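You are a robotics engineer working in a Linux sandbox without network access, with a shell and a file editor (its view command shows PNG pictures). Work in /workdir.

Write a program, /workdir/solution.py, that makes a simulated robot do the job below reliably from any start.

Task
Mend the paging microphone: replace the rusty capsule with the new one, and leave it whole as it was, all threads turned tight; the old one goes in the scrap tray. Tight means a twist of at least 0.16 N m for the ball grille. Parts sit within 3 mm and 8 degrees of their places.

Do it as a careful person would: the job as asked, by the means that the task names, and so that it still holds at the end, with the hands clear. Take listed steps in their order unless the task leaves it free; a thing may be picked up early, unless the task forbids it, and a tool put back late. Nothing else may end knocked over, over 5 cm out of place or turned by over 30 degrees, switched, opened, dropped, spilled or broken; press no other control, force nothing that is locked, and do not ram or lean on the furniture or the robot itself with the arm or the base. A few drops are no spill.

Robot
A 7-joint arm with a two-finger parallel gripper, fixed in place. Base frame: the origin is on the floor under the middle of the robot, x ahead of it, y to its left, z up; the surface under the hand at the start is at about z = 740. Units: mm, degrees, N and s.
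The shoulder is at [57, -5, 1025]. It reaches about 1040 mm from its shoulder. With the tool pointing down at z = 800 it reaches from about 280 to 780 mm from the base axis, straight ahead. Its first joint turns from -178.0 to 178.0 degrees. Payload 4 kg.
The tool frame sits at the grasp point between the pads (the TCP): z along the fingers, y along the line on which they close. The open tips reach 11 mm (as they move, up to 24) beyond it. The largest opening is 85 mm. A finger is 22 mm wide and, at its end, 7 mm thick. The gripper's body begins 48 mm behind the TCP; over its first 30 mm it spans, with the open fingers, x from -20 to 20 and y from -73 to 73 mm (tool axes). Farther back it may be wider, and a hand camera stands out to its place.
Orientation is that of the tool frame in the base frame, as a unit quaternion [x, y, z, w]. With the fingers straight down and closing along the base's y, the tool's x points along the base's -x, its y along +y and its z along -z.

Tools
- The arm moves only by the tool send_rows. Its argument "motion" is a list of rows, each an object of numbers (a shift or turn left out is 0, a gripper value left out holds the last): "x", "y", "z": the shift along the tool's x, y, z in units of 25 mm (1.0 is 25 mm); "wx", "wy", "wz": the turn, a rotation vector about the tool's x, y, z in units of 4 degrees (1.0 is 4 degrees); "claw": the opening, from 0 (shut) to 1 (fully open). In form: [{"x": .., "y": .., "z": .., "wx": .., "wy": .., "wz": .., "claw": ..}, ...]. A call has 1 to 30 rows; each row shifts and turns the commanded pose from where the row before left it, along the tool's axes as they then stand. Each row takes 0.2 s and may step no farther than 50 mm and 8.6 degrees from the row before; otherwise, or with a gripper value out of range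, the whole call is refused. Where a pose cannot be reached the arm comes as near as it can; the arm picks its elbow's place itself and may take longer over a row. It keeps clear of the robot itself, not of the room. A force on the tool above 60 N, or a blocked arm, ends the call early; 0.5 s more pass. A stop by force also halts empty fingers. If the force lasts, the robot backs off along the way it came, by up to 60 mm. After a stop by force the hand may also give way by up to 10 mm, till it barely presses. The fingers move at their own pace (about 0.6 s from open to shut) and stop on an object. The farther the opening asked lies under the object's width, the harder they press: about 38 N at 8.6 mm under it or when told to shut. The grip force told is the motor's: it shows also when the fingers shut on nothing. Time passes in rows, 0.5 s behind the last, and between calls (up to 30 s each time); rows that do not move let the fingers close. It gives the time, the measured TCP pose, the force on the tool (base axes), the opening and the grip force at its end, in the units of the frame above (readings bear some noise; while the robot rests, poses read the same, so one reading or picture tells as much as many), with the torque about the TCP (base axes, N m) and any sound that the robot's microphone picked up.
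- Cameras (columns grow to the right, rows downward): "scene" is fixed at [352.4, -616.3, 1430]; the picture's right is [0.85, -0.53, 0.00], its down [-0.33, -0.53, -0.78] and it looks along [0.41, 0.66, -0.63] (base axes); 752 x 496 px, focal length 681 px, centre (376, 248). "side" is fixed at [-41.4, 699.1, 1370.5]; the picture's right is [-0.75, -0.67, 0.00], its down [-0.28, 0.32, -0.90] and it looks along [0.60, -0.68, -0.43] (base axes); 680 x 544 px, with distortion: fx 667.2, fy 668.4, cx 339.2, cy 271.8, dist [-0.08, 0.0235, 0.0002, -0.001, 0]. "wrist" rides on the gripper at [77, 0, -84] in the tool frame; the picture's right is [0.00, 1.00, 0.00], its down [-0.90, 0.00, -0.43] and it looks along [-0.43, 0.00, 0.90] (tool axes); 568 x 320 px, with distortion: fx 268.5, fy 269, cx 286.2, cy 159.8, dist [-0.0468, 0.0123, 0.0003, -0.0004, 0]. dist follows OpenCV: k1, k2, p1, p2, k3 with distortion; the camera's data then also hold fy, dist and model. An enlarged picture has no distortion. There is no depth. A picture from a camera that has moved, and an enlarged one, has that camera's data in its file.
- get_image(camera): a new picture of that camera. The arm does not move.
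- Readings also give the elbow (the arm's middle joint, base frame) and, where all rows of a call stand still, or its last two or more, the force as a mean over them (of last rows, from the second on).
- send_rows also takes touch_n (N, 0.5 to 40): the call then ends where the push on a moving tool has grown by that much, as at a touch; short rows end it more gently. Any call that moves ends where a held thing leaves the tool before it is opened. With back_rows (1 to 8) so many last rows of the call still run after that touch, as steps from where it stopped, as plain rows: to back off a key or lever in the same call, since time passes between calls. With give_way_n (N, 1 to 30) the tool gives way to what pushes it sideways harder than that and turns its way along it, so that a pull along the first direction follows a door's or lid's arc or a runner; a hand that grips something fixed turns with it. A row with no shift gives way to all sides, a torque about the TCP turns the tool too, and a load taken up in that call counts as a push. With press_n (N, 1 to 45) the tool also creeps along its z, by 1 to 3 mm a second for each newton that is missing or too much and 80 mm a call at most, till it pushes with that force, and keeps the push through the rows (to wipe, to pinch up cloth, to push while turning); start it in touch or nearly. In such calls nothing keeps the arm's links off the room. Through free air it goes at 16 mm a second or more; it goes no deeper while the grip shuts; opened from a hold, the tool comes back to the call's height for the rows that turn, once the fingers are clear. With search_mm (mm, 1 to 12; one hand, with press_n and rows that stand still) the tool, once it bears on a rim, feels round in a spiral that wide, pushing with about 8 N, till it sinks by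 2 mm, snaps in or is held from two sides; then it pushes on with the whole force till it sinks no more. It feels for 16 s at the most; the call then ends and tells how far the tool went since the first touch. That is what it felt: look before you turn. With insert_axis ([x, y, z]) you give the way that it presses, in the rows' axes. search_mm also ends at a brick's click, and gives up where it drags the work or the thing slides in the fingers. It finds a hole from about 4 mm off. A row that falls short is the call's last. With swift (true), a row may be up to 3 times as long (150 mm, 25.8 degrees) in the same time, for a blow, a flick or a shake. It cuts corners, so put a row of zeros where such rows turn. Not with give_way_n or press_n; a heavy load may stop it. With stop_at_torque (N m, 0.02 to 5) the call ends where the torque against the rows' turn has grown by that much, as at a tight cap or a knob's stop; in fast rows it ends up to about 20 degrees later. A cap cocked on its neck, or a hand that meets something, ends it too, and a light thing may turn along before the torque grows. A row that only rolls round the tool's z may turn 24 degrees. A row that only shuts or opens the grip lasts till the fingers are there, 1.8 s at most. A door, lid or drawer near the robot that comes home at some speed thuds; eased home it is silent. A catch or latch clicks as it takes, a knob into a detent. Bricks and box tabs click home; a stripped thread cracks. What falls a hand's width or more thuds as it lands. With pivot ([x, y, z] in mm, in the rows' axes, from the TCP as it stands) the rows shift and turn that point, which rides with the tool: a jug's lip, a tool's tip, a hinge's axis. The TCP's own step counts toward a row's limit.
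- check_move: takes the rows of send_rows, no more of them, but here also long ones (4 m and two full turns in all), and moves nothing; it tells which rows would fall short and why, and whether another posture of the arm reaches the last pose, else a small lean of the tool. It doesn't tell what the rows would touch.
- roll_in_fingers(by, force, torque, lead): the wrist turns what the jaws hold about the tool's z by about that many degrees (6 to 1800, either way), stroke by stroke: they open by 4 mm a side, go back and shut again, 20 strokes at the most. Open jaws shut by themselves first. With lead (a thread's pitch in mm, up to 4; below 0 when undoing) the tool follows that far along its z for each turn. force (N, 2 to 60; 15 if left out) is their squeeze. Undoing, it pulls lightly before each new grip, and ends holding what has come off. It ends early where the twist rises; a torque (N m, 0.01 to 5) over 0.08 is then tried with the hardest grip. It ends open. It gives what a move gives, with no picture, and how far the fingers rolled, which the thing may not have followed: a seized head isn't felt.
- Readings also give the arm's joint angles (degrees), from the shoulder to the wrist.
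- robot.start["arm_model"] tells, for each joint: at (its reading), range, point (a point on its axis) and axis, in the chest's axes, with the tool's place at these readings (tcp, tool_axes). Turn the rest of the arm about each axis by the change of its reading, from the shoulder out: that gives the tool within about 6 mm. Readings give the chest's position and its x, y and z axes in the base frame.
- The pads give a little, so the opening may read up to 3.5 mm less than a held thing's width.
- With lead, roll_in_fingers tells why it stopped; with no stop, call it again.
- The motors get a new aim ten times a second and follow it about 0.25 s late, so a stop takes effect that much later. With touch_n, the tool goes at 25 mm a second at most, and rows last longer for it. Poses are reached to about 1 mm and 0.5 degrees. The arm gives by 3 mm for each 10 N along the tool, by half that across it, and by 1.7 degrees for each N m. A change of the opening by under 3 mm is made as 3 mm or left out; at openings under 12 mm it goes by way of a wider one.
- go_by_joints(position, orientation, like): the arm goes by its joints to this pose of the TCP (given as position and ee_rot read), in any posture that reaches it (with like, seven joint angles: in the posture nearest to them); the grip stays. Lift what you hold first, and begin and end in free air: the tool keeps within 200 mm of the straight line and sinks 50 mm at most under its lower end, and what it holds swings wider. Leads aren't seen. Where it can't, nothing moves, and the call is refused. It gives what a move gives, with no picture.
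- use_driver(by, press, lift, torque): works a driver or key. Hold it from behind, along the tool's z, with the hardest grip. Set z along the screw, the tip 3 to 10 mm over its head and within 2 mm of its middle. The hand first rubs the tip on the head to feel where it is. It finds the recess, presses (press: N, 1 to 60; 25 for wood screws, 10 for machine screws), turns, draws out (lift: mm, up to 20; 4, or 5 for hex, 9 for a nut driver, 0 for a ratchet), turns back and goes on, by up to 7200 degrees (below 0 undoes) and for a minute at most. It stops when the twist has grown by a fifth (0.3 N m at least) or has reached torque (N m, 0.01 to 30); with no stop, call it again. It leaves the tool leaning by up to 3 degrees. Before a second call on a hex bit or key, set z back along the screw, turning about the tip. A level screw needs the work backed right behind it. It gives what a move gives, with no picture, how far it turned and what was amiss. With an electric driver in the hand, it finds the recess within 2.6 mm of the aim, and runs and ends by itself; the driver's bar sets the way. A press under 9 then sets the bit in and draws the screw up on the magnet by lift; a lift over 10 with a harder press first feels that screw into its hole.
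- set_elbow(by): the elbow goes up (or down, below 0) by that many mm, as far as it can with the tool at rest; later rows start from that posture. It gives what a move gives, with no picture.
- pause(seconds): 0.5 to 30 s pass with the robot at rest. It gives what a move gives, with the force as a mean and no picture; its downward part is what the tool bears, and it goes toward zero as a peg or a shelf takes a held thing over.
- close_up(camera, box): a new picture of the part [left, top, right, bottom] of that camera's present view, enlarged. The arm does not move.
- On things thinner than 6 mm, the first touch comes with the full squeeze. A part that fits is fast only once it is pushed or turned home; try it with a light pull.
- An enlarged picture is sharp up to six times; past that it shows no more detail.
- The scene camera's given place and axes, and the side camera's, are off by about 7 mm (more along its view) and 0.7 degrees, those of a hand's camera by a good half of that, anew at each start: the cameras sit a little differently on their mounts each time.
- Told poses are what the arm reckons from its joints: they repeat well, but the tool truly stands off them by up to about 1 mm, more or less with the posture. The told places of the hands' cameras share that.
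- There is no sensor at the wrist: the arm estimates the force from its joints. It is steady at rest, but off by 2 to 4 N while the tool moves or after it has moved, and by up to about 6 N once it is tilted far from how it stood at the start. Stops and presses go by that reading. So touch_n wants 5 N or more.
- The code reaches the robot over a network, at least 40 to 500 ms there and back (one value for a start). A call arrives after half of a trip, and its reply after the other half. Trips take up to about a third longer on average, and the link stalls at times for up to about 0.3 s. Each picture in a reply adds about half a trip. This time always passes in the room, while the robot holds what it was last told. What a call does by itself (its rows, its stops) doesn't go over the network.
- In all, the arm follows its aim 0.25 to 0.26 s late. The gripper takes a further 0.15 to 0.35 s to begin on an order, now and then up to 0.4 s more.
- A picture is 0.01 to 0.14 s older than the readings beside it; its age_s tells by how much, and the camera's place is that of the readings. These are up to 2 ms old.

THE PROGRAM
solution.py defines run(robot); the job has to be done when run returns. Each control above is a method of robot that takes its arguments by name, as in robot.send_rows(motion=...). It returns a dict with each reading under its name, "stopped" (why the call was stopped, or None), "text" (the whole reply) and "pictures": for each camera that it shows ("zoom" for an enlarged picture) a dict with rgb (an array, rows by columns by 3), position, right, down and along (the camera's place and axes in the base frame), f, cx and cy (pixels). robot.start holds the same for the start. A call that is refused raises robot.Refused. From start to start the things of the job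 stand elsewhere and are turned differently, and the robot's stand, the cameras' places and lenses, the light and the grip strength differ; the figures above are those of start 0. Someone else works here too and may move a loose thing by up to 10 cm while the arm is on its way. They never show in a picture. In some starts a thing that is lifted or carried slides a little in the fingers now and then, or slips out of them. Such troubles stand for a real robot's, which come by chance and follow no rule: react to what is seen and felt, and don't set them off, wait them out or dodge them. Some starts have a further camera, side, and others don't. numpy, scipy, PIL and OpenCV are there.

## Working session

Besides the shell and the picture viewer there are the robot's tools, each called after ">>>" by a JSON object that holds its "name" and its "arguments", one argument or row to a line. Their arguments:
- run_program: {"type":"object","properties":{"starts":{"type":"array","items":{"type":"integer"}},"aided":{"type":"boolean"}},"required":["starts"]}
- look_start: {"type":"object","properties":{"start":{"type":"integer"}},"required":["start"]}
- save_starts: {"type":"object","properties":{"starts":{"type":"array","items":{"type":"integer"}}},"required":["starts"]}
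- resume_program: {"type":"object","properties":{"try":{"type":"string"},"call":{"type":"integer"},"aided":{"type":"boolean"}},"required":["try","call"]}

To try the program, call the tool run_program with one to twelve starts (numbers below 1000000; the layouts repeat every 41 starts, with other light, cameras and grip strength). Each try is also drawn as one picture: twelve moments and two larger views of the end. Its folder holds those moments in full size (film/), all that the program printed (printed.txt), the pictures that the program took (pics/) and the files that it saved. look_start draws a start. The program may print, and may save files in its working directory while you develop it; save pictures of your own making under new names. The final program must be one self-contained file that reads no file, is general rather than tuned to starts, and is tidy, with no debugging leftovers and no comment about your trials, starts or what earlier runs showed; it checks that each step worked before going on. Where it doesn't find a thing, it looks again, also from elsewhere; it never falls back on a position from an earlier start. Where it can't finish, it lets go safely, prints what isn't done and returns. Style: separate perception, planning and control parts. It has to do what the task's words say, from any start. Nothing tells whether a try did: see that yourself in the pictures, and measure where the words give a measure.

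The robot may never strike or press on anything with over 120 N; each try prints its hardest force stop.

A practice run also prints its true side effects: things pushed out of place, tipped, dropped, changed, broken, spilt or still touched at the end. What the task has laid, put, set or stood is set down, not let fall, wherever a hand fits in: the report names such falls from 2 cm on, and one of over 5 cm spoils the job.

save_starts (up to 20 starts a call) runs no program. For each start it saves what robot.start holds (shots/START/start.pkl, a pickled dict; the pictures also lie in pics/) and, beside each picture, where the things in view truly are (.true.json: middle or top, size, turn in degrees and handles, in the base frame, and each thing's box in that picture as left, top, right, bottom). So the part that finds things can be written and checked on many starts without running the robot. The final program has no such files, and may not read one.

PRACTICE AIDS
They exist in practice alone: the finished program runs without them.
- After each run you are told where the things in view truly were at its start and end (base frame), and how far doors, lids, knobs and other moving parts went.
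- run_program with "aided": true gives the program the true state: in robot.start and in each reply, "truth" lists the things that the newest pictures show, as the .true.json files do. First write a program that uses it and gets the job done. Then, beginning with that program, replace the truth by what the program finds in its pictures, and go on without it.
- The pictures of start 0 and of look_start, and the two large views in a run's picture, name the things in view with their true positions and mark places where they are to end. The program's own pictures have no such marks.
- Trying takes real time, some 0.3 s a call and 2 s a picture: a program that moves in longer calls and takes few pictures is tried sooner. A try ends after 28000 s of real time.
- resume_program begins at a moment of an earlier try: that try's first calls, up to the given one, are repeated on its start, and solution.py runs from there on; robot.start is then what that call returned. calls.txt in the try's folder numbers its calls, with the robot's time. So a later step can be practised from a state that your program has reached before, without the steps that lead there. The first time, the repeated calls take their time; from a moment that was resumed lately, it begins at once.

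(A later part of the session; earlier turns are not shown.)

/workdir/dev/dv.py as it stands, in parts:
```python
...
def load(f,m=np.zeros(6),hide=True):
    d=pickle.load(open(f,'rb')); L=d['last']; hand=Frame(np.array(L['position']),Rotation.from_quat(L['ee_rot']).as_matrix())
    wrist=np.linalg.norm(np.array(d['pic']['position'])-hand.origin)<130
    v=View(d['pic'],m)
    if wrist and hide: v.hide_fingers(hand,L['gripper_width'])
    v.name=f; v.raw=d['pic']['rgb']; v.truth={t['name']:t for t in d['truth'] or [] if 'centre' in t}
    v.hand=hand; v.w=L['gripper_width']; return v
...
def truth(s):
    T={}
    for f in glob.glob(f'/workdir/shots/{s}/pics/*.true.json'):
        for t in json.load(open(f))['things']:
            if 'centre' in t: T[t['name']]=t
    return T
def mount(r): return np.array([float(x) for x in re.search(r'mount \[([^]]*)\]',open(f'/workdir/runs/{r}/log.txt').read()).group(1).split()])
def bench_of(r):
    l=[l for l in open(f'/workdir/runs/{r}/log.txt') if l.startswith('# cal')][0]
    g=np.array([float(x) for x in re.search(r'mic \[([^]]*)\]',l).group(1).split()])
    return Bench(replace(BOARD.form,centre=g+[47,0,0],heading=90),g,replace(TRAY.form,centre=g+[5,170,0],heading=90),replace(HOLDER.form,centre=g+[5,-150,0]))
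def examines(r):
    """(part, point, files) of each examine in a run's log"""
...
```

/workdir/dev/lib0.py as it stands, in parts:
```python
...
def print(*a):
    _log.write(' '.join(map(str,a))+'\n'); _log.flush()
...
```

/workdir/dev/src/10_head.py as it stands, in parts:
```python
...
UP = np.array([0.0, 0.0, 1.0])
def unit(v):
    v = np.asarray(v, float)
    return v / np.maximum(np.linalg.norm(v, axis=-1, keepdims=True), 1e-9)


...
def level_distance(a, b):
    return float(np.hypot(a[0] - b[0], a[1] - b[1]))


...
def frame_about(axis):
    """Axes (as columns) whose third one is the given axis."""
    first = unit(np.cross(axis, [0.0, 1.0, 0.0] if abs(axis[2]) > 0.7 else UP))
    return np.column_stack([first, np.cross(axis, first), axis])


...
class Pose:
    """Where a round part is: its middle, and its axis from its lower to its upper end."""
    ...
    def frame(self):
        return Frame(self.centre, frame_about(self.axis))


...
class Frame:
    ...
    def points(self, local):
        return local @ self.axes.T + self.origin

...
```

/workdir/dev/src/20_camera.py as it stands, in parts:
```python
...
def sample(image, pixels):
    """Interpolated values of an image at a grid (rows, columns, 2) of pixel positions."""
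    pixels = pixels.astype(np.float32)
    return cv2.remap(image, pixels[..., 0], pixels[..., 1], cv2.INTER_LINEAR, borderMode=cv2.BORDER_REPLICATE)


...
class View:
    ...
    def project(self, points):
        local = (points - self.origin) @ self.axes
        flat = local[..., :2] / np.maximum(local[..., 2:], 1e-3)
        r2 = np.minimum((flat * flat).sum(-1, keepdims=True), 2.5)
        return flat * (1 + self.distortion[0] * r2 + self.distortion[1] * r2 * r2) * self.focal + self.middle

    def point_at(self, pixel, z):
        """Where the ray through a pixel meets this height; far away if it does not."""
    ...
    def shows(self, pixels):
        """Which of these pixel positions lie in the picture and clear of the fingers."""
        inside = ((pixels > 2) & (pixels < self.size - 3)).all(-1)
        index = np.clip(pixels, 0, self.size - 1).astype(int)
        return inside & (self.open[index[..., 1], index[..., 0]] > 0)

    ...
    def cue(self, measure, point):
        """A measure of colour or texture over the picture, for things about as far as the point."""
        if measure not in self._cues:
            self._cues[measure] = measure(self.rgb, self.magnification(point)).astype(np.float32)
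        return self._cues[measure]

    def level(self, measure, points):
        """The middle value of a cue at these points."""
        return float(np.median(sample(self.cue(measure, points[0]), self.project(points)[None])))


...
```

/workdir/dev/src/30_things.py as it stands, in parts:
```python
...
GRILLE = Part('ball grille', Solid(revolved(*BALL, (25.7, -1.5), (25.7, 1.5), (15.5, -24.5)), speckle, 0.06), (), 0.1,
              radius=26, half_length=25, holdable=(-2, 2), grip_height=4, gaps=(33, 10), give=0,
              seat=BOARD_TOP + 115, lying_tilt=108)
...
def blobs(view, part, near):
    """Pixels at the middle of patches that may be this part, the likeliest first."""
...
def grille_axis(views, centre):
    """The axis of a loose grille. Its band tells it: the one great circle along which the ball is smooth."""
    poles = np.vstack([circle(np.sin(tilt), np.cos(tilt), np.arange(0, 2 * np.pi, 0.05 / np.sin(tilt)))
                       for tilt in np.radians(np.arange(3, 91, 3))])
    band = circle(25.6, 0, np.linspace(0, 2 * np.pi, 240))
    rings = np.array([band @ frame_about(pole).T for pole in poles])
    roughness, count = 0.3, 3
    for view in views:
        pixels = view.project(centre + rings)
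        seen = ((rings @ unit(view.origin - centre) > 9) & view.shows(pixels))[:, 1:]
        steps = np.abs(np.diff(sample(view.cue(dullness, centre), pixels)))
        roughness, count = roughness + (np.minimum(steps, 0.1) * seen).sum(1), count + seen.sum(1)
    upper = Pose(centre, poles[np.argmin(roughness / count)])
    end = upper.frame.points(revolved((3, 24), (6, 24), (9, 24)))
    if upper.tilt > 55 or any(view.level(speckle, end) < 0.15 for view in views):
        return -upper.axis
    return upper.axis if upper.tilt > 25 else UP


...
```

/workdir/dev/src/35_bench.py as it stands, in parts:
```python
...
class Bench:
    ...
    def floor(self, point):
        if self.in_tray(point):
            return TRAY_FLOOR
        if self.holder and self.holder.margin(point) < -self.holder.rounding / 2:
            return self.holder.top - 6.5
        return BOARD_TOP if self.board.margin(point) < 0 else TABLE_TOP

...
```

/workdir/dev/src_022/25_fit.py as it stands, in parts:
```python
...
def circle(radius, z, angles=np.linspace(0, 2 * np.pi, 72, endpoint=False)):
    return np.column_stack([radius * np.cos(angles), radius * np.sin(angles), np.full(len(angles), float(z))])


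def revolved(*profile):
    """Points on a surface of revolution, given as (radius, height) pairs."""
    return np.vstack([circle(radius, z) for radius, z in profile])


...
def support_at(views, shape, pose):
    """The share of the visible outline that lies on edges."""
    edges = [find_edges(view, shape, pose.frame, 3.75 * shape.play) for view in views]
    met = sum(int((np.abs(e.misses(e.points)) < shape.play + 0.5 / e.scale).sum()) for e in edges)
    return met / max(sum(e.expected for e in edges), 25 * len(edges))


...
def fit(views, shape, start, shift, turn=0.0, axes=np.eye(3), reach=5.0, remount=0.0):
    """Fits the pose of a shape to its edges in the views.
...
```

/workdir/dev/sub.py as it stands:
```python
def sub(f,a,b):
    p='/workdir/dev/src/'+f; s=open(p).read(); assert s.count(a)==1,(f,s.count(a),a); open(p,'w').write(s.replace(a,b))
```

```bash
cd /workdir; cat dev/src/70_job*
```

```text
# ======================================================================================
# Control: the job
# ======================================================================================

class Repair:
    """Looks at the microphone, does the step that is due, and so on until the job is done."""
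    STROKE, PITCH = 300.0, 1.0
    TIGHT = 0.3         # N m, with a margin over the 0.16 that are asked
    MOST_STEPS, MOST_REPEATS = 40, 4

    def __init__(self, arm, eyes, bench):
        self.arm, self.bench = arm, bench
        self.carrier = Carrier(arm, bench)
        self.scout = Scout(self.carrier, eyes)
        self.top_pose = None
        self.scrapped = False
        self.tight = False

    # ---- the state of the job ----

    @property
    def snapped(self):
        """Whether the capsule in the socket was last heard to snap home."""
        return [sound for sound in self.arm.sounds if sound in ('snap', 'pop')][-1:] == ['snap']

    @property
    def top_is_seated(self):
        seat = self.bench.stack[-1].seated(self.bench.microphone)
        return abs(self.top_pose.centre[2] - seat.centre[2]) < 2.2 and self.top_pose.tilt < 6

    def left_to_do(self):
        stack = self.bench.stack
        done = {'the rusty capsule is not in the scrap tray': self.scrapped,
                'the new capsule is not fitted': NEW_CAPSULE in stack and self.snapped,
                'the foam liner is not on': FOAM in stack,
                'the ball grille is not on': GRILLE in stack,
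                'the ball grille is not tight': self.tight and GRILLE in stack and self.top_is_seated}
        return [what for what, is_done in done.items() if not is_done]

    def review(self):
        """Brings the record of what is on the microphone in line with what is seen."""
        stack = self.bench.stack
        part, pose = self.scout.inspect_neck()
        if part is None:
            stack[:] = [RUSTY_CAPSULE] if RUSTY_CAPSULE in stack else []
        elif part in stack:
            del stack[stack.index(part) + 1:]
        else:
            stack.append(part)
            self.bench.loose.pop(part, None)
        self.top_pose = pose or RUSTY_CAPSULE.seated(self.bench.microphone)

    def next_step(self):
        stack = self.bench.stack
        if RUSTY_CAPSULE in stack:
            return self.take_off
        if not self.scrapped:
            return self.scrap
        if not stack:
            return self.fit_capsule
        if stack == [NEW_CAPSULE]:
            return self.fit_foam if self.snapped else self.press_capsule
        if stack[:2] != [NEW_CAPSULE, FOAM] or not self.snapped:
            return self.take_off
        if GRILLE not in stack:
            return self.fit_grille if self.top_is_seated else self.take_off
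        if not self.tight:
            return self.tighten
        return None if self.top_is_seated else self.take_off

    def work(self):
        """Goes on until the job is done, or the same mishap has come too often."""
        mishaps = Counter()
        for _ in range(self.MOST_STEPS):
            try:
                if self.advance():
                    return
            except Mishap as mishap:
                self.back_off(mishap)
                mishaps[str(mishap)] += 1
                if mishaps[str(mishap)] >= self.MOST_REPEATS:
                    return

    def advance(self):
        """Does the step that is due; tells whether none was left."""
        if not self.scout.calibrated:
            self.scout.calibrate()
        if self.carrier.grip:
            self.carrier.park()
        self.review()
        step = self.next_step()
        if step:
            step()
            return False
        self.scrapped = self.scout.sees_scrap_in_tray()
        return self.scrapped

    def withdraw(self):
        """Sets down what the hand may still hold, and takes the hand away from the bench."""
        for _ in range(self.MOST_REPEATS):
            try:
                if self.carrier.grip:
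                    self.carrier.park()
                self.carrier.travel(above(self.bench.place(-185, 0), 1000))
                return
            except Mishap as mishap:
                self.back_off(mishap)

    def back_off(self, mishap):
        """Frees the hand after a mishap; a part that it still holds stays in it."""
        print(f'Mishap: {mishap}')
        with suppress(Mishap):
            if self.carrier.grip and self.carrier.close_on(self.carrier.grip):
                self.arm.rise(self.carrier.STAND_OFF)
                return
            if self.carrier.grip:
                self.note_loss(self.carrier.grip.part)
            self.carrier.let_go()

    def note_loss(self, part):
        """A part that has slipped out is first looked for under the hand; the rusty one may be in its socket again."""
        self.carrier.grip = None
        self.bench.loose[part] = Pose(at_height(self.arm.frame.origin, BOARD_TOP + part.radius))
        if part is RUSTY_CAPSULE and not self.bench.stack:
            self.bench.stack.append(part)

    # ---- taking apart ----

    def take_off(self):
        part = self.bench.stack[-1]
        self.tight = False
        if part is GRILLE:
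            self.unscrew()
        elif not self.pull_off(part):
            return
        if part is RUSTY_CAPSULE:
            self.put_in_tray()
        else:
            self.carrier.park()

    def grip_top_part(self, twist, opening):
        """Closes the hand on the uppermost part from above; tells whether it is there."""
        grip = top_grip(self.bench.stack[-1])
        frame = above(self.bench.microphone, self.top_pose.centre[2] + grip.part.grip_height, twist)
        self.arm.grip(opening)
        self.carrier.travel(frame.shifted(self.carrier.STAND_OFF * UP))
        self.carrier.approach(frame)
        return self.carrier.close_on(grip)

    def lift_top_part(self, over_seat):
        part = self.bench.stack.pop()
        self.bench.loose.pop(part, None)
        self.carrier.grip = top_grip(part)
        self.arm.move(self.arm.aim.at_height(part.seat + over_seat), step=8)

    def unscrew(self):
        """Turns the grille off stroke by stroke. Each stroke begins with a light pull, to feel whether it is free."""
        start = -self.STROKE / 2
        if not self.grip_top_part(start, 85):
            raise Mishap('the fingers did not close on the ball grille')
        height, rise = self.top_pose.centre[2] + GRILLE.grip_height, self.PITCH * self.STROKE / 360
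        for _ in range(10):
            self.arm.relax()
            if not self.arm.feel(self.arm.aim.shifted(7 * UP), 6, step=2):
                self.lift_grille(height)
                return
            self.arm.roll(-self.STROKE, sink=-rise)
            height += rise
            self.regrip(height, start)
        raise Mishap('the ball grille does not come off')

    def lift_grille(self, height):
        """Lifts the free grille off. Should the foam liner come along in it, it is put back and lifted anew."""
        for twist in (-60, 60, 0, None):
            self.lift_top_part(81)
            if FOAM not in self.bench.stack or twist is None or self.scout.sees_foam_under_grille():
                return
            self.scout.find_microphone(twist)
            self.lower_grille(above(self.bench.microphone, height, twist))
            self.regrip(height, twist)
            self.arm.relax()

    def regrip(self, height, twist):
        """Lets the grille go, turns the hand back to this twist and takes it again."""
        self.arm.grip(2 * GRILLE.radius + 14)
        self.arm.roll(attitude(self.arm.aim)[0] - twist)
        self.arm.check_aim()
        self.arm.move(above(self.bench.microphone, height, twist))
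        if not self.carrier.close_on(top_grip(GRILLE)):
            raise Mishap('the fingers did not close on the ball grille')

    def pull_off(self, part):
        """Pulls the foam or a capsule straight off; tells whether it was there."""
        if not self.grip_top_part(0, 2 * part.radius + 20):
            if part is not RUSTY_CAPSULE:
                raise Mishap(f'the fingers did not close on the {part.name}')
            self.bench.stack.pop()
            self.carrier.let_go()
            return False
        self.lift_top_part(60)
        return True

    def put_in_tray(self):
        self.scout.find_tray()
        tray = self.bench.tray
        self.carrier.set_down([tray.centre + along * bearing(tray.heading) for along in (0, 15, -15)])
        self.scrapped = self.scout.sees_scrap_in_tray()

    def scrap(self):
        """Takes the rusty capsule from where it has fallen, even if that is the tray, and sets it down in there."""
        self.scrapped = self.scout.sees_scrap_in_tray()
        self.pick_up(RUSTY_CAPSULE)
        self.put_in_tray()

    # ---- putting together ----

    def pick_up(self, part):
        carrier = self.carrier
        pose = self.scout.find(part)
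        grasps = plan_grasps(self.bench, part, pose)
        grasp = next((grasp for grasp in grasps if carrier.can_reach(grasp.frame)), None)
        if grasp is None:
            raise Mishap(f'the {part.name} cannot be taken where it lies')
        self.arm.grip(grasp.opening)
        carrier.travel(grasp.frame.shifted(carrier.STAND_OFF * grasp.way_out))
        seen = self.scout.look_again(part, pose)
        carrier.approach(grasp.frame.shifted(seen.centre - pose.centre))
        if not carrier.close_on(grasp.grip):
            raise Mishap(f'the fingers did not close on the {part.name}')
        carrier.take_hold(grasp.grip, seen)
        self.arm.rise(carrier.STAND_OFF, step=10)

    def seating_frame(self, twist):
        """The tool frame in which the part in the hand would be seated; with no twist given, the easiest one."""
        grip = self.carrier.grip
        if twist is None or not grip.fit_to_mount:
            return plan_mounting(self.bench, grip)
        axes = above(self.bench.microphone, 0, twist).axes
        return Frame(grip.part.seated(self.bench.microphone).centre - axes @ grip.pose.centre, axes)

    def bring_over_neck(self, twist=None):
        """Holds the part in the hand right over its seat, and gives the frame in which it would be seated.

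        A part that cannot be mounted as it is held is set down to be taken anew; the result is then None.
        """
        part, frame = self.carrier.grip.part, self.seating_frame(twist)
        if frame and self.carrier.can_reach(frame):
            self.scout.find_microphone(attitude(frame)[0])
            frame = self.seating_frame(twist)
        if not (frame and self.carrier.can_reach(frame)):
            self.carrier.park()
            return None
        self.carrier.travel(frame.shifted((self.bench.summit + 14 - part.seat + part.half_length) * UP))
        return frame

    def leave_on_neck(self):
        self.bench.stack.append(self.carrier.grip.part)
        self.carrier.let_go()

    def fit_capsule(self):
        self.pick_up(NEW_CAPSULE)
        frame = self.bring_over_neck()
        if frame is None:
            return
        if self.carrier.lower(frame, beyond=2) > 3:
            self.arm.press_down(10, rows=3, search_mm=4)
            if self.arm.frame.origin[2] > frame.origin[2] + 3:
                raise Mishap('the new capsule did not go into its socket')
        self.leave_on_neck()

    def press_capsule(self):
        """Presses the capsule home with the tips of the shut fingers; if it does not snap in, it is taken out again."""
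        top = self.top_pose.centre[2] + NEW_CAPSULE.half_length
        frame = above(self.bench.microphone, top + fingertip_reach(0))
        self.arm.grip(0)
        self.carrier.travel(frame.shifted(16 * UP))
        self.carrier.lower(frame, beyond=3)
        for force in (32, 42):
            self.arm.press_down(force, rows=4)
            if self.snapped:
                break
        self.arm.rise(self.carrier.STAND_OFF)
        self.arm.grip(50)
        if not self.snapped:
            self.take_off()

    def fit_foam(self):
        self.pick_up(FOAM)
        frame = self.bring_over_neck()
        if frame is None:
            return
        if self.carrier.lower(frame, beyond=1.5) > 4:
            raise Mishap('the foam liner did not slide over the capsule')
        self.leave_on_neck()

    def fit_grille(self):
        self.pick_up(GRILLE)
        frame = self.bring_over_neck(twist=self.STROKE / 2)
        if frame is None:
            return
        self.lower_grille(frame)
        self.arm.roll(self.STROKE, press_n=5, stop_at_torque=0.35)
        self.screw_down(turned=self.STROKE)

    def lower_grille(self, frame):
        """Lowers the grille in the hand over the foam liner until it stands on the thread."""
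        if self.carrier.lower(frame, beyond=0) > 12:
            self.arm.press_down(6, rows=3, search_mm=4)
            if self.arm.frame.origin[2] > frame.origin[2] + 12:
                raise Mishap('the ball grille did not slide over the foam liner')
        self.bench.stack.append(GRILLE)
        self.carrier.grip = None

    def tighten(self):
        if not self.grip_top_part(self.STROKE / 2, 85):
            raise Mishap('the fingers did not close on the ball grille')
        self.screw_down(turned=np.inf)

    def screw_down(self, turned):
        """Turns the grille on, slowly where its seat may be near, until it is tight."""
        for _ in range(12):
            self.regrip(GRILLE.seat + GRILLE.grip_height + 1, self.STROKE / 2)
            step = 4 if turned > 1.5 * self.STROKE else 15
            turned += self.STROKE
            if self.arm.roll(self.STROKE, step, sink=2.5, stop_at_torque=0.3) and self.nip_up():
                self.tight = True
                self.carrier.let_go()
                return
        raise Mishap('the ball grille does not get tight')

    def nip_up(self):
        """Turns on by small steps as long as the grille resists; tells whether it came to bear the tight twist."""
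        for _ in range(6):
            twist = self.try_twist()
            if twist > self.TIGHT:
                return True
            if twist < self.TIGHT / 3 or attitude(self.arm.aim)[0] < -self.STROKE / 2:
                break
            self.carrier.close_on(top_grip(GRILLE))
        return False

    def try_twist(self):
        """Turns a little further and lets the grille go; the fall of the torque is the twist that it bore."""
        self.arm.roll(4, step=2)
        held = self.arm.torque
        self.arm.grip(2 * GRILLE.radius + 14)
        return held - self.arm.torque


def run(robot):
    arm = Arm(robot)
    eyes = Eyes(robot, arm)
    try:
        repair = Repair(arm, eyes, survey(arm, eyes))
    except Mishap as mishap:
        print(f'Nothing is done: {mishap}.')
        return
    repair.work()
    repair.withdraw()
    left = repair.left_to_do()
    print(f"Not done: {'; '.join(left)}." if left else 'The microphone is mended.')
```

```bash
cd /workdir; cat dev/hook.py; echo -----; cat dev/hook3.py; echo ----; cat dev/sab.sh; echo ----; cat dev/lg.sh; echo ----; cat dev/t21.py; echo ----; cat dev/t16.py; echo; echo ----; cat dev/dv.py; cat dev/sub.py; ls runs | tail -30
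```

```text
# ---- dev hook ----
import pickle as _pickle
_log=open('log.txt','w')
np.set_printoptions(precision=1,suppress=True,linewidth=200)
def log(*a):
    _log.write(' '.join(map(str,a))+'\n'); _log.flush()
class _Cut(Exception): pass
class _Proxy:
    def __init__(s,robot):
        s._r=robot; s.start=robot.start; s.Refused=robot.Refused; s.last=robot.start; s.truth={}; s.n=0; s.tag=''; s.np=0; s.cap=900
    def __getattr__(s,name):
        fn=getattr(s._r,name)
        def call(**k):
            if s.last.get('t',0)>s.cap: raise _Cut()
            r=fn(**k); s.n+=1
            if 'position' in r: s.last=r
            if r.get('truth') and r.get('pictures'): s.truth={t['name']:t for t in r['truth'] if 'centre' in t}
            if name in('get_image','close_up'):
                pc=r['pictures']['zoom' if name=='close_up' else k['camera']]; f=f'p{s.n:03d}{s.tag}'; s.lastpic=f
                _pickle.dump(dict(pic=pc,last={a:b for a,b in s.last.items() if a not in('pictures','truth')},truth=r.get('truth')),open(f+'.pkl','wb'))
                log(f'  [{s.n}] pic',k['camera'],k.get('box',''))
            elif name=='check_move': log(f'  [{s.n}] check_move',r['text'].replace('\n',' | ')[:400])
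            else:
                kk={a:(np.round(b,2).tolist() if not isinstance(b,bool) else b) for a,b in k.items() if a not in('motion','position','orientation','like')}
                m=k.get('motion',[]); d=f"n{len(m)}"+(f" claw{m[0]['claw']*85:.1f}" if m and 'claw' in m[0] else '')+(f" roll{sum(x['wz'] for x in m)*4:.0f}" if m and 'wz' in m[0] and 'x' not in m[0] else '')
                extra=[l for l in r['text'].split('\n') if not l.startswith(('t:','position','ee_rot','force:','ft_torque','gripper_w','finger_f','joint ang','elbow','chest','joints allow','mean force','stopped'))]
                F=Frame(np.array(r['position']),Rotation.from_quat(r['ee_rot']).as_matrix()); tw,le=attitude(F)
                log(f'  [{s.n}]',name if name!='send_rows' else d,kk or '','t',r.get('t'),'p',r.get('position'),f'tw{tw:.0f} le{np.linalg.norm(le):.0f}','F',r.get('mean force',r.get('force')),'Tz',r['ft_torque'][2],'w',r.get('gripper_width'),r.get('finger_force'),'q',np.round(r.get('joint angles')).astype(int).tolist(),str(r.get('stopped') or '').replace('stopped in row','ST').replace('the force on the tool changed by as much as was asked','touch')[:44],*extra[:3])
            return r
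        return call
_run=run
def run(robot):
    global ROBOT
    ROBOT=_Proxy(robot)
    if 'scene' not in (robot.start.get('pictures') or {}):
        ROBOT.start=dict(robot.start,pictures={c:robot.get_image(camera=c)['pictures'][c] for c in ('wrist','scene')})
    try: _run(ROBOT)
    except _Cut: print('CUT OFF')
-----
# ---- saboteur ----
DROPS=@DROPS@
_S=dict(carry={},grip=None,moves=0,plan=None,C=None,rng=None)
_wrap(Carrier,'__init__',lambda s,r,*a: _S.update(C=s,rng=np.random.default_rng(int(abs(ROBOT.start['position'][0]*1000+ROBOT.start['joint angles'][0]*77)))))
_mv=Arm.move
def _move(self,goal,*a,**k):
    C=_S['C']; g=C and C.grip
    if g and g is not _S['grip']:
        _S['grip']=g; n=_S['carry'][g.part.name]=_S['carry'].get(g.part.name,0)+1; _S['moves']=0
        _S['plan']=int(_S['rng'].integers(1,4)) if n in DROPS.get(g.part.name.split()[0],()) else None
    if g:
        _S['moves']+=1
        if _S['moves']==_S['plan']:
            P=straight_path(self.aim,goal,10,5); self.follow(P[:max(1,int(_S['rng'].uniform(0.3,1)*len(P)))])
            z=self.frame.origin.copy(); self.grip(self.width+8); self.follow([self.aim]*3); _EYES[0].wide()
            t=ROBOT.truth.get(g.part.name); log('!! DROPPED',g.part.name,z-C.bench.microphone,'->',t and (np.array(t['centre'])-C.bench.microphone,t['tilt']))
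            raise Mishap('sabotage')
    return _mv(self,goal,*a,**k)
Arm.move=_move
_lw=Carrier.lower
def _lower(self,frame,beyond):
    g=self.grip; key=g and 'tip_'+g.part.name.split()[0]
    if DROPS.get(key) and level_distance(frame.origin,self.bench.microphone)>60:
        DROPS[key]-=1; rng=_S['rng']; a=self.arm
        lean=rotation(rng.uniform(42,50)*unit(a.aim.axes[:,1])*rng.choice([1,1,-1]))
        c=frame.to_base(g.pose).centre+rng.uniform(22,40)*UP; ax=lean@a.aim.axes
        a.follow(straight_path(a.aim,Frame(c+20*UP-ax@g.pose.centre,ax),25,7)); a.follow(straight_path(a.aim,Frame(c-ax@g.pose.centre,ax),25,7))
        a.grip(a.width+12); a.follow([a.aim]*8); a.follow(straight_path(a.aim,a.aim.shifted(60*UP),25,7)); _EYES[0].wide()
        t=ROBOT.truth.get(g.part.name); log('!! TIPPED',g.part.name,c-self.bench.microphone,'->',t and (np.array(t['centre'])-self.bench.microphone,t['tilt']))
        raise Mishap('sabotage')
    return _lw(self,frame,beyond)
Carrier.lower=_lower
----
#!/bin/bash
cd /workdir; dev/build.sh hook; sed "s/@DROPS@/$1/" dev/hook3.py >> solution.py; sed -i "s/s.cap=900/s.cap=${2:-1100}/" solution.py; python3 -m py_compile solution.py
----
#!/bin/bash
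# lg.sh run-prefix : the unusual lines of each run
python3 - "$@" <<'PY'
import sys,glob,re
for d in sorted(glob.glob('/workdir/runs/'+sys.argv[1]+'*')):
    L=open(d+'/log.txt').read().split('\n'); out=[]
    for l in L:
        l=re.sub(r' q \[[^]]*\]','',l); l=re.sub(r'\s+',' ',l).strip()
        def nums(k): 
            m=re.search(k+r' ?\[([^]]*)\]',l); return m and [float(x) for x in m.group(1).replace(',',' ').split()]
        if l.startswith('## STEP'): out.append('>'+l.split()[2].replace('take_off','off').replace('fit_','').replace('_capsule','')); continue
        if 'sabotage' in l: continue
        if 'left the tool' in l and 'touch_n' in l: out.append('LT'); continue
        if l.startswith('!!') or re.search('crack',l): out.append('\n   '+l[:200]); continue
        if l.startswith('# plan') and 'sl0 le0' not in l: out.append('('+' '.join(l.split()[3:8])+')')
        if l.startswith('# twist'): out.append('T'+l.split()[2])
        if l.startswith('# lower') and abs(float(l.split()[2]))>3: out.append('low'+l.split()[2])
        if l.startswith(('# foamcheck','# traycheck')) and 'False' in l: out.append(l)
        if l.startswith('# inhand'):
            s=nums('slide'); t=l.split()[-2:]
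            if s and (max(map(abs,s))>2.6 or abs(float(t[0])-float(t[1]))>3.5): out.append('\n   '+l)
        if l.startswith(('# examine','# neck','# again')):
            e=nums('err')
            if e and max(map(abs,e))>2.6 or (l.startswith('# examine') and l.endswith('None')): out.append('\n   '+l)
    m=[l for l in L if l.startswith('# mic')]
    print('==',d.split('/')[-1],' '.join(out),'| mic',m and m[-1].split(']')[-2][2:]+m[-1].split(']')[-1])
PY
----
exec(open('/workdir/dev/dv.py').read())
import os
ims=[]
for d in sorted(glob.glob('/workdir/runs/025_*')):
    r=os.path.basename(d); B=bench_of(r); seen=set()
    for part,pt,fs in examines(r):
        if part is GRILLE and fs:
            V=[load(f,mount(r)) for f in fs[-2:]]; t=V[-1].truth.get('ball grille')
            if not t or level_distance(t['centre'],V[-1].point_at(V[-1].size/2,765))>40 or (tuple(t['centre']),t['tilt']) in seen: continue
            seen.add((tuple(t['centre']),t['tilt'])); c=np.array(t['centre'],float)
            px=blobs(V[0],GRILLE,pt); p=pose_on_bench(V,GRILLE,px[0],B.floor(c)) if px and len(V)==2 else None
            print(len(ims),r,t['centre'],t['tilt'],len(V),len(px),p and (p.centre-c,round(p.tilt),round(heading_of(p.axis)),[support_at([v],GRILLE.shape,p) for v in V]))
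            if p is None or abs(p.tilt-t['tilt'])>12:
                for v in V:
                    u=np.clip(v.project(c).astype(int),[130,130],v.size-130); cut=lambda im: im[u[1]-130:u[1]+130,u[0]-130:u[0]+130]
                    ims+=[cut(draw(v,[(GRILLE.shape,p)] if p else [])),cut(draw(v,cue=v.cue(speckle,c)))]
tile(ims[:32],8,165)
----
exec(open('/workdir/dev/dv.py').read())
import os,time
def band_roughness(views,centre,axes):
    ring=circle(25.6,0,np.radians(np.arange(0,361,1.5)))
    rings=np.array([ring@frame_about(a).T for a in axes])
    total=count=0
    for view in views:
        px=view.project(rings+centre)
        seen=((rings@unit(view.origin-centre)>9)&view.shows(px))[:,1:]
        steps=np.minimum(np.abs(np.diff(sample(view.cue(dullness,centre),px),axis=1)),0.1)
        total=total+(steps*seen).sum(1); count=count+seen.sum(1)
    return (total+0.1*3)/(count+3)
AX=np.array([rotation(t*bearing(h))@UP for t in range(0,91,3) for h in np.arange(0,360,3/max(np.sin(np.radians(t)),0.008))])
def test(name,views,point,show=False):
    px=blobs(views[0],GRILLE,point)
    if not px: print(name,'no blob'); return
    t=views[-1].truth.get('ball grille')
    pose=pose_on_bench(views,GRILLE,px[0],740 if not t else t['centre'][2]-25)
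    if pose is None: print(name,'none'); return
    t0=time.time(); r=band_roughness(views,pose.centre,AX); i=r.argmin(); a=AX[i]
    far=np.array([angle_between(x,UP) for x in AX])>15
    cap=[]
    for v in views:
        P=Pose(pose.centre,a).frame.points(revolved((3,24),(7,24),(10,24)))
        cap.append(np.median(sample(v.cue(speckle,pose.centre),v.project(P)[None])))
    print(name,t and t['tilt'],'err',t and pose.centre-t['centre'],f'tilt {angle_between(a,UP):.0f} h{heading_of(a):.0f} ratio {r[i]/np.median(r):.2f} far {r[far].min()/np.median(r):.2f} med {np.median(r):.3f}',np.array(cap),f'{time.time()-t0:.2f}s')
    return [draw(v,[(Band(25.6,-1.5,1.5,dullness,9),Pose(pose.centre,a))]) for v in views]
ims=[]
if __name__=='__main__':
  fs=sorted(glob.glob('/workdir/runs/014_start3/*fallen.pkl'))[2:]
  for i in range(0,len(fs)-1):
    V=[load(f) for f in fs[i:i+2]]; ims+=test('014',V,np.array(V[0].truth['ball grille']['centre'],float)) or []
  for d in sorted(glob.glob('/workdir/runs/02[12]_*')+glob.glob('/workdir/runs/019_*')):
    r=os.path.basename(d); n=0
    for part,pt,fs in examines(r):
        if part is GRILLE and len(fs)==2 and n<2:
            V=[load(f,mount(r)) for f in fs]; t=V[1].truth.get('ball grille')
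            if t and level_distance(t['centre'],pt)<40: test(r,V,pt); n+=1
  tile(ims[:8],4,330)

----
import glob,pickle,json,sys
_src=''.join(open(f).read() for f in sorted(glob.glob('/workdir/dev/src/*.py')))
exec(compile(_src,'solution','exec'),globals())
np.set_printoptions(precision=2,suppress=True,linewidth=200)
def load(f,m=np.zeros(6),hide=True):
    d=pickle.load(open(f,'rb')); L=d['last']; hand=Frame(np.array(L['position']),Rotation.from_quat(L['ee_rot']).as_matrix())
    wrist=np.linalg.norm(np.array(d['pic']['position'])-hand.origin)<130
    v=View(d['pic'],m)
    if wrist and hide: v.hide_fingers(hand,L['gripper_width'])
    v.name=f; v.raw=d['pic']['rgb']; v.truth={t['name']:t for t in d['truth'] or [] if 'centre' in t}
    v.hand=hand; v.w=L['gripper_width']; return v
def draw(v,items=(),cue=None,txt=''):
    im=(255*(v.raw[:,:,::-1]/255)**0.7).astype(np.uint8).copy()
    if cue is not None: im=cv2.cvtColor(cv2.normalize(cue,None,0,255,cv2.NORM_MINMAX).astype(np.uint8),cv2.COLOR_GRAY2BGR)
    cv2.drawContours(im,cv2.findContours(1-v.open,cv2.RETR_LIST,cv2.CHAIN_APPROX_SIMPLE)[0],-1,(255,0,255),1)
    for shape,pose in items:
        F=pose if isinstance(pose,Frame) else pose.frame; P,N=shape.outline((v.origin-F.origin)@F.axes)
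        for u in np.clip(v.project(F.points(P)),-1e4,1e4): cv2.circle(im,tuple((u*8).astype(int)),8,(0,255,255),-1,cv2.LINE_AA,3)
        for u in find_edges(v,shape,F,1.2).pixels: cv2.circle(im,tuple((u*8).astype(int)),8,(0,0,255),-1,cv2.LINE_AA,3)
    cv2.putText(im,txt,(4,18),0,0.6,(0,255,255),2)
    return im
def tile(ims,n,w,out='/workdir/dev/m.png'):
    h=int(w*ims[0].shape[0]/ims[0].shape[1]); ims=[cv2.resize(i,(w,h),interpolation=cv2.INTER_AREA) for i in ims]
    while len(ims)%n: ims.append(ims[0]*0)
    cv2.imwrite(out,np.vstack([np.hstack(ims[i:i+n]) for i in range(0,len(ims),n)]))
def truth(s):
    T={}
    for f in glob.glob(f'/workdir/shots/{s}/pics/*.true.json'):
        for t in json.load(open(f))['things']:
            if 'centre' in t: T[t['name']]=t
    return T
def mount(r): return np.array([float(x) for x in re.search(r'mount \[([^]]*)\]',open(f'/workdir/runs/{r}/log.txt').read()).group(1).split()])
def bench_of(r):
    l=[l for l in open(f'/workdir/runs/{r}/log.txt') if l.startswith('# cal')][0]
    g=np.array([float(x) for x in re.search(r'mic \[([^]]*)\]',l).group(1).split()])
    return Bench(replace(BOARD.form,centre=g+[47,0,0],heading=90),g,replace(TRAY.form,centre=g+[5,170,0],heading=90),replace(HOLDER.form,centre=g+[5,-150,0]))
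def examines(r):
    """(part, point, files) of each examine in a run's log"""
    fs=[]
    for l in open(f'/workdir/runs/{r}/log.txt'):
        m=re.match(r'  \[(\d+)\] pic',l)
        if m: fs+=glob.glob(f'/workdir/runs/{r}/p{int(m.group(1)):03d}examine.pkl')
        m=re.match(r'# examine (\w+ \w+) \[([^]]*)\]',l)
        if m:
            part={p.name:p for p in (GRILLE,FOAM,NEW_CAPSULE,RUSTY_CAPSULE)}[m.group(1)]
            yield part,np.array([float(x) for x in m.group(2).split()]),fs; fs=[]
def sub(f,a,b):
    p='/workdir/dev/src/'+f; s=open(p).read(); assert s.count(a)==1,(f,s.count(a),a); open(p,'w').write(s.replace(a,b))
022_start102
022_start62
022_start63
022_start64
022_start65
022_start68
022_start69
022_start70
022_start71
022_start72
023_start63
024_start103
024_start104
024_start105
024_start106
024_start107
024_start108
024_start109
024_start110
024_start111
024_start112
025_start103
025_start104
025_start105
025_start106
025_start107
025_start109
025_start110
025_start111
025_start112
```

```bash
cd /workdir; cat > dev/t22.py <<'EOF'
exec(open('/workdir/dev/dv.py').read())
import os
ims=[]
def band_axis(views, centre):
    poles = np.vstack([circle(np.sin(tilt), np.cos(tilt), np.arange(0, 2 * np.pi, 0.05 / np.sin(tilt)))
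                       for tilt in np.radians(np.arange(3, 91, 3))])
    band = circle(25.6, 0, np.linspace(0, 2 * np.pi, 240))
    rings = np.array([band @ frame_about(pole).T for pole in poles])
    roughness, count = 0.3, 3
    for view in views:
        pixels = view.project(centre + rings)
        seen = ((rings @ unit(view.origin - centre) > 9) & view.shows(pixels))[:, 1:]
        steps = np.abs(np.diff(sample(view.cue(dullness, centre), pixels)))
        roughness, count = roughness + (np.minimum(steps, 0.1) * seen).sum(1), count + seen.sum(1)
    return Pose(centre, poles[np.argmin(roughness / count)])
for d in sorted(glob.glob('/workdir/runs/02[1-5]_*')+glob.glob('/workdir/runs/019_*')):
    r=os.path.basename(d); seen=set()
    try: B=bench_of(r)
    except Exception: continue
    for part,pt,fs in examines(r):
        if part is GRILLE and len(fs)>=2:
            V=[load(f,mount(r)) for f in fs[-2:]]; t=V[-1].truth.get('ball grille')
            if not t or level_distance(t['centre'],V[-1].point_at(V[-1].size/2,765))>40 or (tuple(t['centre']),t['tilt']) in seen: continue
            seen.add((tuple(t['centre']),t['tilt'])); c=np.array(t['centre'],float)
            px=blobs(V[0],GRILLE,pt)
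            if not px: print(r,'noblob'); continue
            p0=Pose(V[0].point_at(px[0],B.floor(c)+25))
            cen=fit(V,GRILLE.shape,p0,shift=6,reach=7).pose.centre
            up=band_axis(V,cen)
            end=up.frame.points(revolved((3, 24), (6, 24), (9, 24)))
            out=[]
            for v in V:
                rest=up.frame.points(revolved((21,13),(23,9)))
                rest=rest[(rest-cen)@unit(v.origin-cen)>9]
                out.append(v.level(dullness,end)-v.level(dullness,rest))
            sup=[support_at(V,GRILLE.shape,fit(V,GRILLE.shape,Pose(cen,s*up.axis),shift=3,reach=3).pose) for s in (1,-1)]
            print(r,t['tilt'],f'tilt {up.tilt:.0f}',np.array(out),np.array(sup),cen-c)
EOF
python3 dev/t22.py
```

```text
019_start43 0 tilt 3 [-0.09 -0.17] [0.72 0.62] [ 0.53  0.8  -0.3 ]
019_start44 0 tilt 3 [-0.07 -0.07] [0.76 0.69] [0.24 1.72 0.41]
019_start46 0 tilt 3 [-0.07 -0.15] [0.85 0.78] [ 1.06 -0.26  0.45]
019_start51 0 tilt 6 [-0.14 -0.11] [0.75 0.65] [ 0.64 -0.15  0.11]
019_start54 0 tilt 6 [-0.13 -0.16] [0.66 0.62] [-0.86  0.56  0.12]
019_start66 0 tilt 3 [-0.13 -0.09] [0.81 0.76] [ 0.03 -0.46  0.39]
019_start74 0 tilt 3 [-0.12 -0.09] [0.73 0.69] [0.53 1.08 0.09]
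019_start75 0 tilt 9 [-0.18 -0.3 ] [0.81 0.81] [1.02 0.54 0.9 ]
019_start77 0 tilt 3 [-0.16 -0.09] [0.83 0.77] [-0.02 -0.31  0.36]
019_start79 0 tilt 3 [-0.12 -0.07] [0.86 0.76] [0.34 0.32 0.96]
019_start83 0 tilt 3 [-0.1 -0.1] [0.81 0.72] [ 0.65 -0.14  0.17]
021_start47 0 tilt 3 [-0.11 -0.09] [0.82 0.76] [-0.41 -0.29  0.23]
021_start48 0 tilt 3 [-0.08 -0.05] [0.72 0.61] [-1.27  0.39  0.38]
021_start49 0 tilt 3 [-0.09 -0.08] [0.78 0.66] [-0.43 -0.15  0.21]
021_start52 0 tilt 6 [-0.16 -0.17] [0.7  0.66] [-0.65  0.59  1.36]
021_start55 0 tilt 3 [-0.09 -0.12] [0.79 0.73] [-0.41  0.89  0.56]
021_start56 0 tilt 3 [-0.07 -0.14] [0.75 0.69] [-0.51 -0.68  0.18]
021_start57 0 tilt 3 [-0.11 -0.12] [0.73 0.67] [-0.24  0.84  0.44]
021_start58 0 tilt 6 [-0.13 -0.19] [0.78 0.72] [1.18 0.08 0.72]
021_start59 0 tilt 9 [-0.28 -0.14] [0.74 0.71] [-0.33  0.94  0.34]
021_start60 0 tilt 6 [-0.18 -0.16] [0.7  0.67] [0.15 1.39 0.05]
021_start91 0 tilt 3 [-0.09 -0.08] [0.8 0.7] [0.59 1.54 0.37]
022_start68 0 tilt 6 [-0.08 -0.08] [0.76 0.66] [1.48 1.01 0.19]
022_start69 142 tilt 36 [0.78 0.33] [0.69 0.69] [0.04 1.32 2.64]
022_start69 142 tilt 39 [0.61 0.59] [0.52 0.55] [0.39 0.64 2.19]
022_start69 142 tilt 36 [0.6  0.58] [0.4  0.63] [0.24 0.74 1.12]
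022_start69 142 tilt 36 [0.57 0.59] [0.37 0.43] [0.11 1.34 2.03]
022_start71 0 tilt 3 [-0.09 -0.05] [0.78 0.72] [0.67 0.15 0.37]
025_start103 143 tilt 33 [0.56 1.52] [0.48 0.58] [-0.54 -0.21  1.28]
025_start103 180 tilt 3 [0.56 0.73] [0.78 0.71] [ 0.51 -0.38  0.58]
025_start103 180 tilt 6 [0.59 0.67] [0.65 0.67] [ 0.45 -0.8   1.53]
025_start105 143 tilt 36 [0.6  0.58] [0.56 0.53] [0.8  0.34 1.89]
025_start105 180 tilt 3 [0.6  0.52] [0.71 0.66] [-0.27  0.13  0.48]
025_start105 180 tilt 6 [0.49 0.54] [0.74 0.74] [ 0.28 -0.19  0.1 ]
025_start105 180 tilt 3 [0.48 0.49] [0.78 0.77] [ 0.03 -0.09  0.56]
025_start106 143 tilt 33 [1.48 0.64] [0.37 0.57] [-0.12 -1.35  0.81]
025_start107 142 tilt 33 [0.56 0.71] [0.49 0.55] [-0.72  1.08  2.55]
025_start107 180 tilt 3 [0.64 0.46] [0.64 0.62] [-0.69  0.3   2.  ]
025_start107 180 tilt 3 [0.54 0.65] [0.69 0.69] [-0.14  0.78  1.57]
025_start107 180 tilt 3 [0.65 0.55] [0.72 0.69] [-0.45  1.33  1.64]
025_start109 108 tilt 72 [ 0.1  -0.04] [0.39 0.6 ] [-0.14 -1.09 -0.31]
025_start109 108 tilt 75 [ 0.63 -0.  ] [0.38 0.61] [ 0.43 -0.99  0.45]
025_start109 0 tilt 6 [-0.01 -0.18] [0.66 0.58] [ 0.62 -0.87  0.26]
025_start109 0 tilt 3 [-0.06 -0.08] [0.64 0.63] [ 0.67 -0.68 -0.18]
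025_start110 142 tilt 36 [0.66 0.62] [0.38 0.52] [-0.77  1.57  2.12]
025_start111 143 tilt 36 [0.78 0.67] [0.35 0.58] [0.8  1.12 1.8 ]
```

```bash
cd /workdir; cat > dev/ed.py <<'EOF'
from sub import sub
sub('30_things.py','''    end = upper.frame.points(revolved((3, 24), (6, 24), (9, 24)))
    if upper.tilt > 55 or any(view.level(speckle, end) < 0.15 for view in views):
        return -upper.axis
    return upper.axis if upper.tilt > 25 else UP
''','''    if upper.tilt > 55 or shows_opening(views, upper):
        return -upper.axis
    return upper.axis if upper.tilt > 25 else UP


def shows_opening(views, pose):
    """Whether the end of the grille that this pose has uppermost is darker than its mesh."""
    end, mesh = pose.frame.points(revolved((3, 24), (6, 24), (9, 24))), pose.frame.points(revolved((21, 13), (23, 9)))
    shades = [view.level(dullness, end) - view.level(dullness, mesh[(mesh - pose.centre) @ unit(view.origin - mesh[0]) > 9])
              for view in views]
    return np.mean(shades) > 0.22
''')
EOF
cd dev; python3 ed.py; cd ..; sed -i 's/if p is None or abs(p.tilt-t\[.tilt.\])>12:/if t["tilt"]>20:/' dev/t21.py; python3 dev/t21.py
```

```text
0 025_start103 [418.0, -117.0, 764.0] 143 2 1 (array([-0.06,  0.24, -0.5 ]), 147, 30, [0.51, 0.65])
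4 025_start103 [497.0, -98.0, 764.0] 180 2 1 (array([ 0.76, -0.45,  1.  ]), 177, 94, [0.78, 0.67])
8 025_start103 [500.0, -96.0, 764.0] 180 2 1 (array([ 0.43, -0.51, -0.21]), 174, 39, [0.67, 0.67])
12 025_start105 [493.0, 17.0, 773.0] 143 2 2 (array([ 0.39,  0.41, -0.34]), 144, 108, [0.69, 0.36])
16 025_start105 [399.0, 53.0, 764.0] 180 2 2 (array([-0.08,  0.17,  1.  ]), 177, 94, [0.7, 0.68])
20 025_start105 [397.0, 51.0, 764.0] 180 2 2 (array([ 0.26, -0.03, -0.1 ]), 174, 149, [0.79, 0.69])
24 025_start105 [397.0, 50.0, 764.0] 180 2 2 (array([0.23, 0.04, 1.  ]), 177, 94, [0.79, 0.72])
28 025_start106 [366.0, -133.0, 764.0] 143 2 1 (array([ 0.53, -1.23, -0.46]), 147, 4, [0.62, 0.52])
32 025_start107 [539.0, -37.0, 764.0] 142 2 1 (array([-1.15,  0.65, -0.06]), 147, -91, [0.61, 0.49])
36 025_start107 [498.0, -45.0, 764.0] 180 2 2 (array([-0.86,  0.62,  1.  ]), 177, 94, [0.64, 0.59])
40 025_start107 [497.0, -45.0, 764.0] 180 2 1 (array([-0.18,  0.88,  1.  ]), 177, 94, [0.74, 0.68])
44 025_start107 [498.0, -42.0, 764.0] 180 2 2 (array([-0.61,  1.57,  1.  ]), 177, 94, [0.76, 0.62])
48 025_start109 [577.0, -1.0, 764.0] 108 2 3 (array([ 0.67, -0.98, -0.68]), 108, 4, [0.52, 0.68])
52 025_start109 [548.0, 0.0, 764.0] 108 2 1 (array([-0.31, -1.65, -1.72]), 105, -112, [0.57, 0.64])
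56 025_start109 [547.0, -3.0, 764.0] 0 2 1 (array([ 0.86, -0.94,  1.  ]), 0, 0, [0.67, 0.67])
56 025_start109 [501.0, -63.0, 764.0] 0 2 1 (array([ 0.8, -0.6,  1. ]), 0, 0, [0.56, 0.64])
56 025_start110 [585.0, 40.0, 764.0] 142 2 2 (array([-1.  ,  1.92, -0.46]), 144, 73, [0.54, 0.49])
60 025_start111 [476.0, 4.0, 764.0] 143 2 1 (array([1.47, 1.08, 0.59]), 144, -5, [0.52, 0.67])
```

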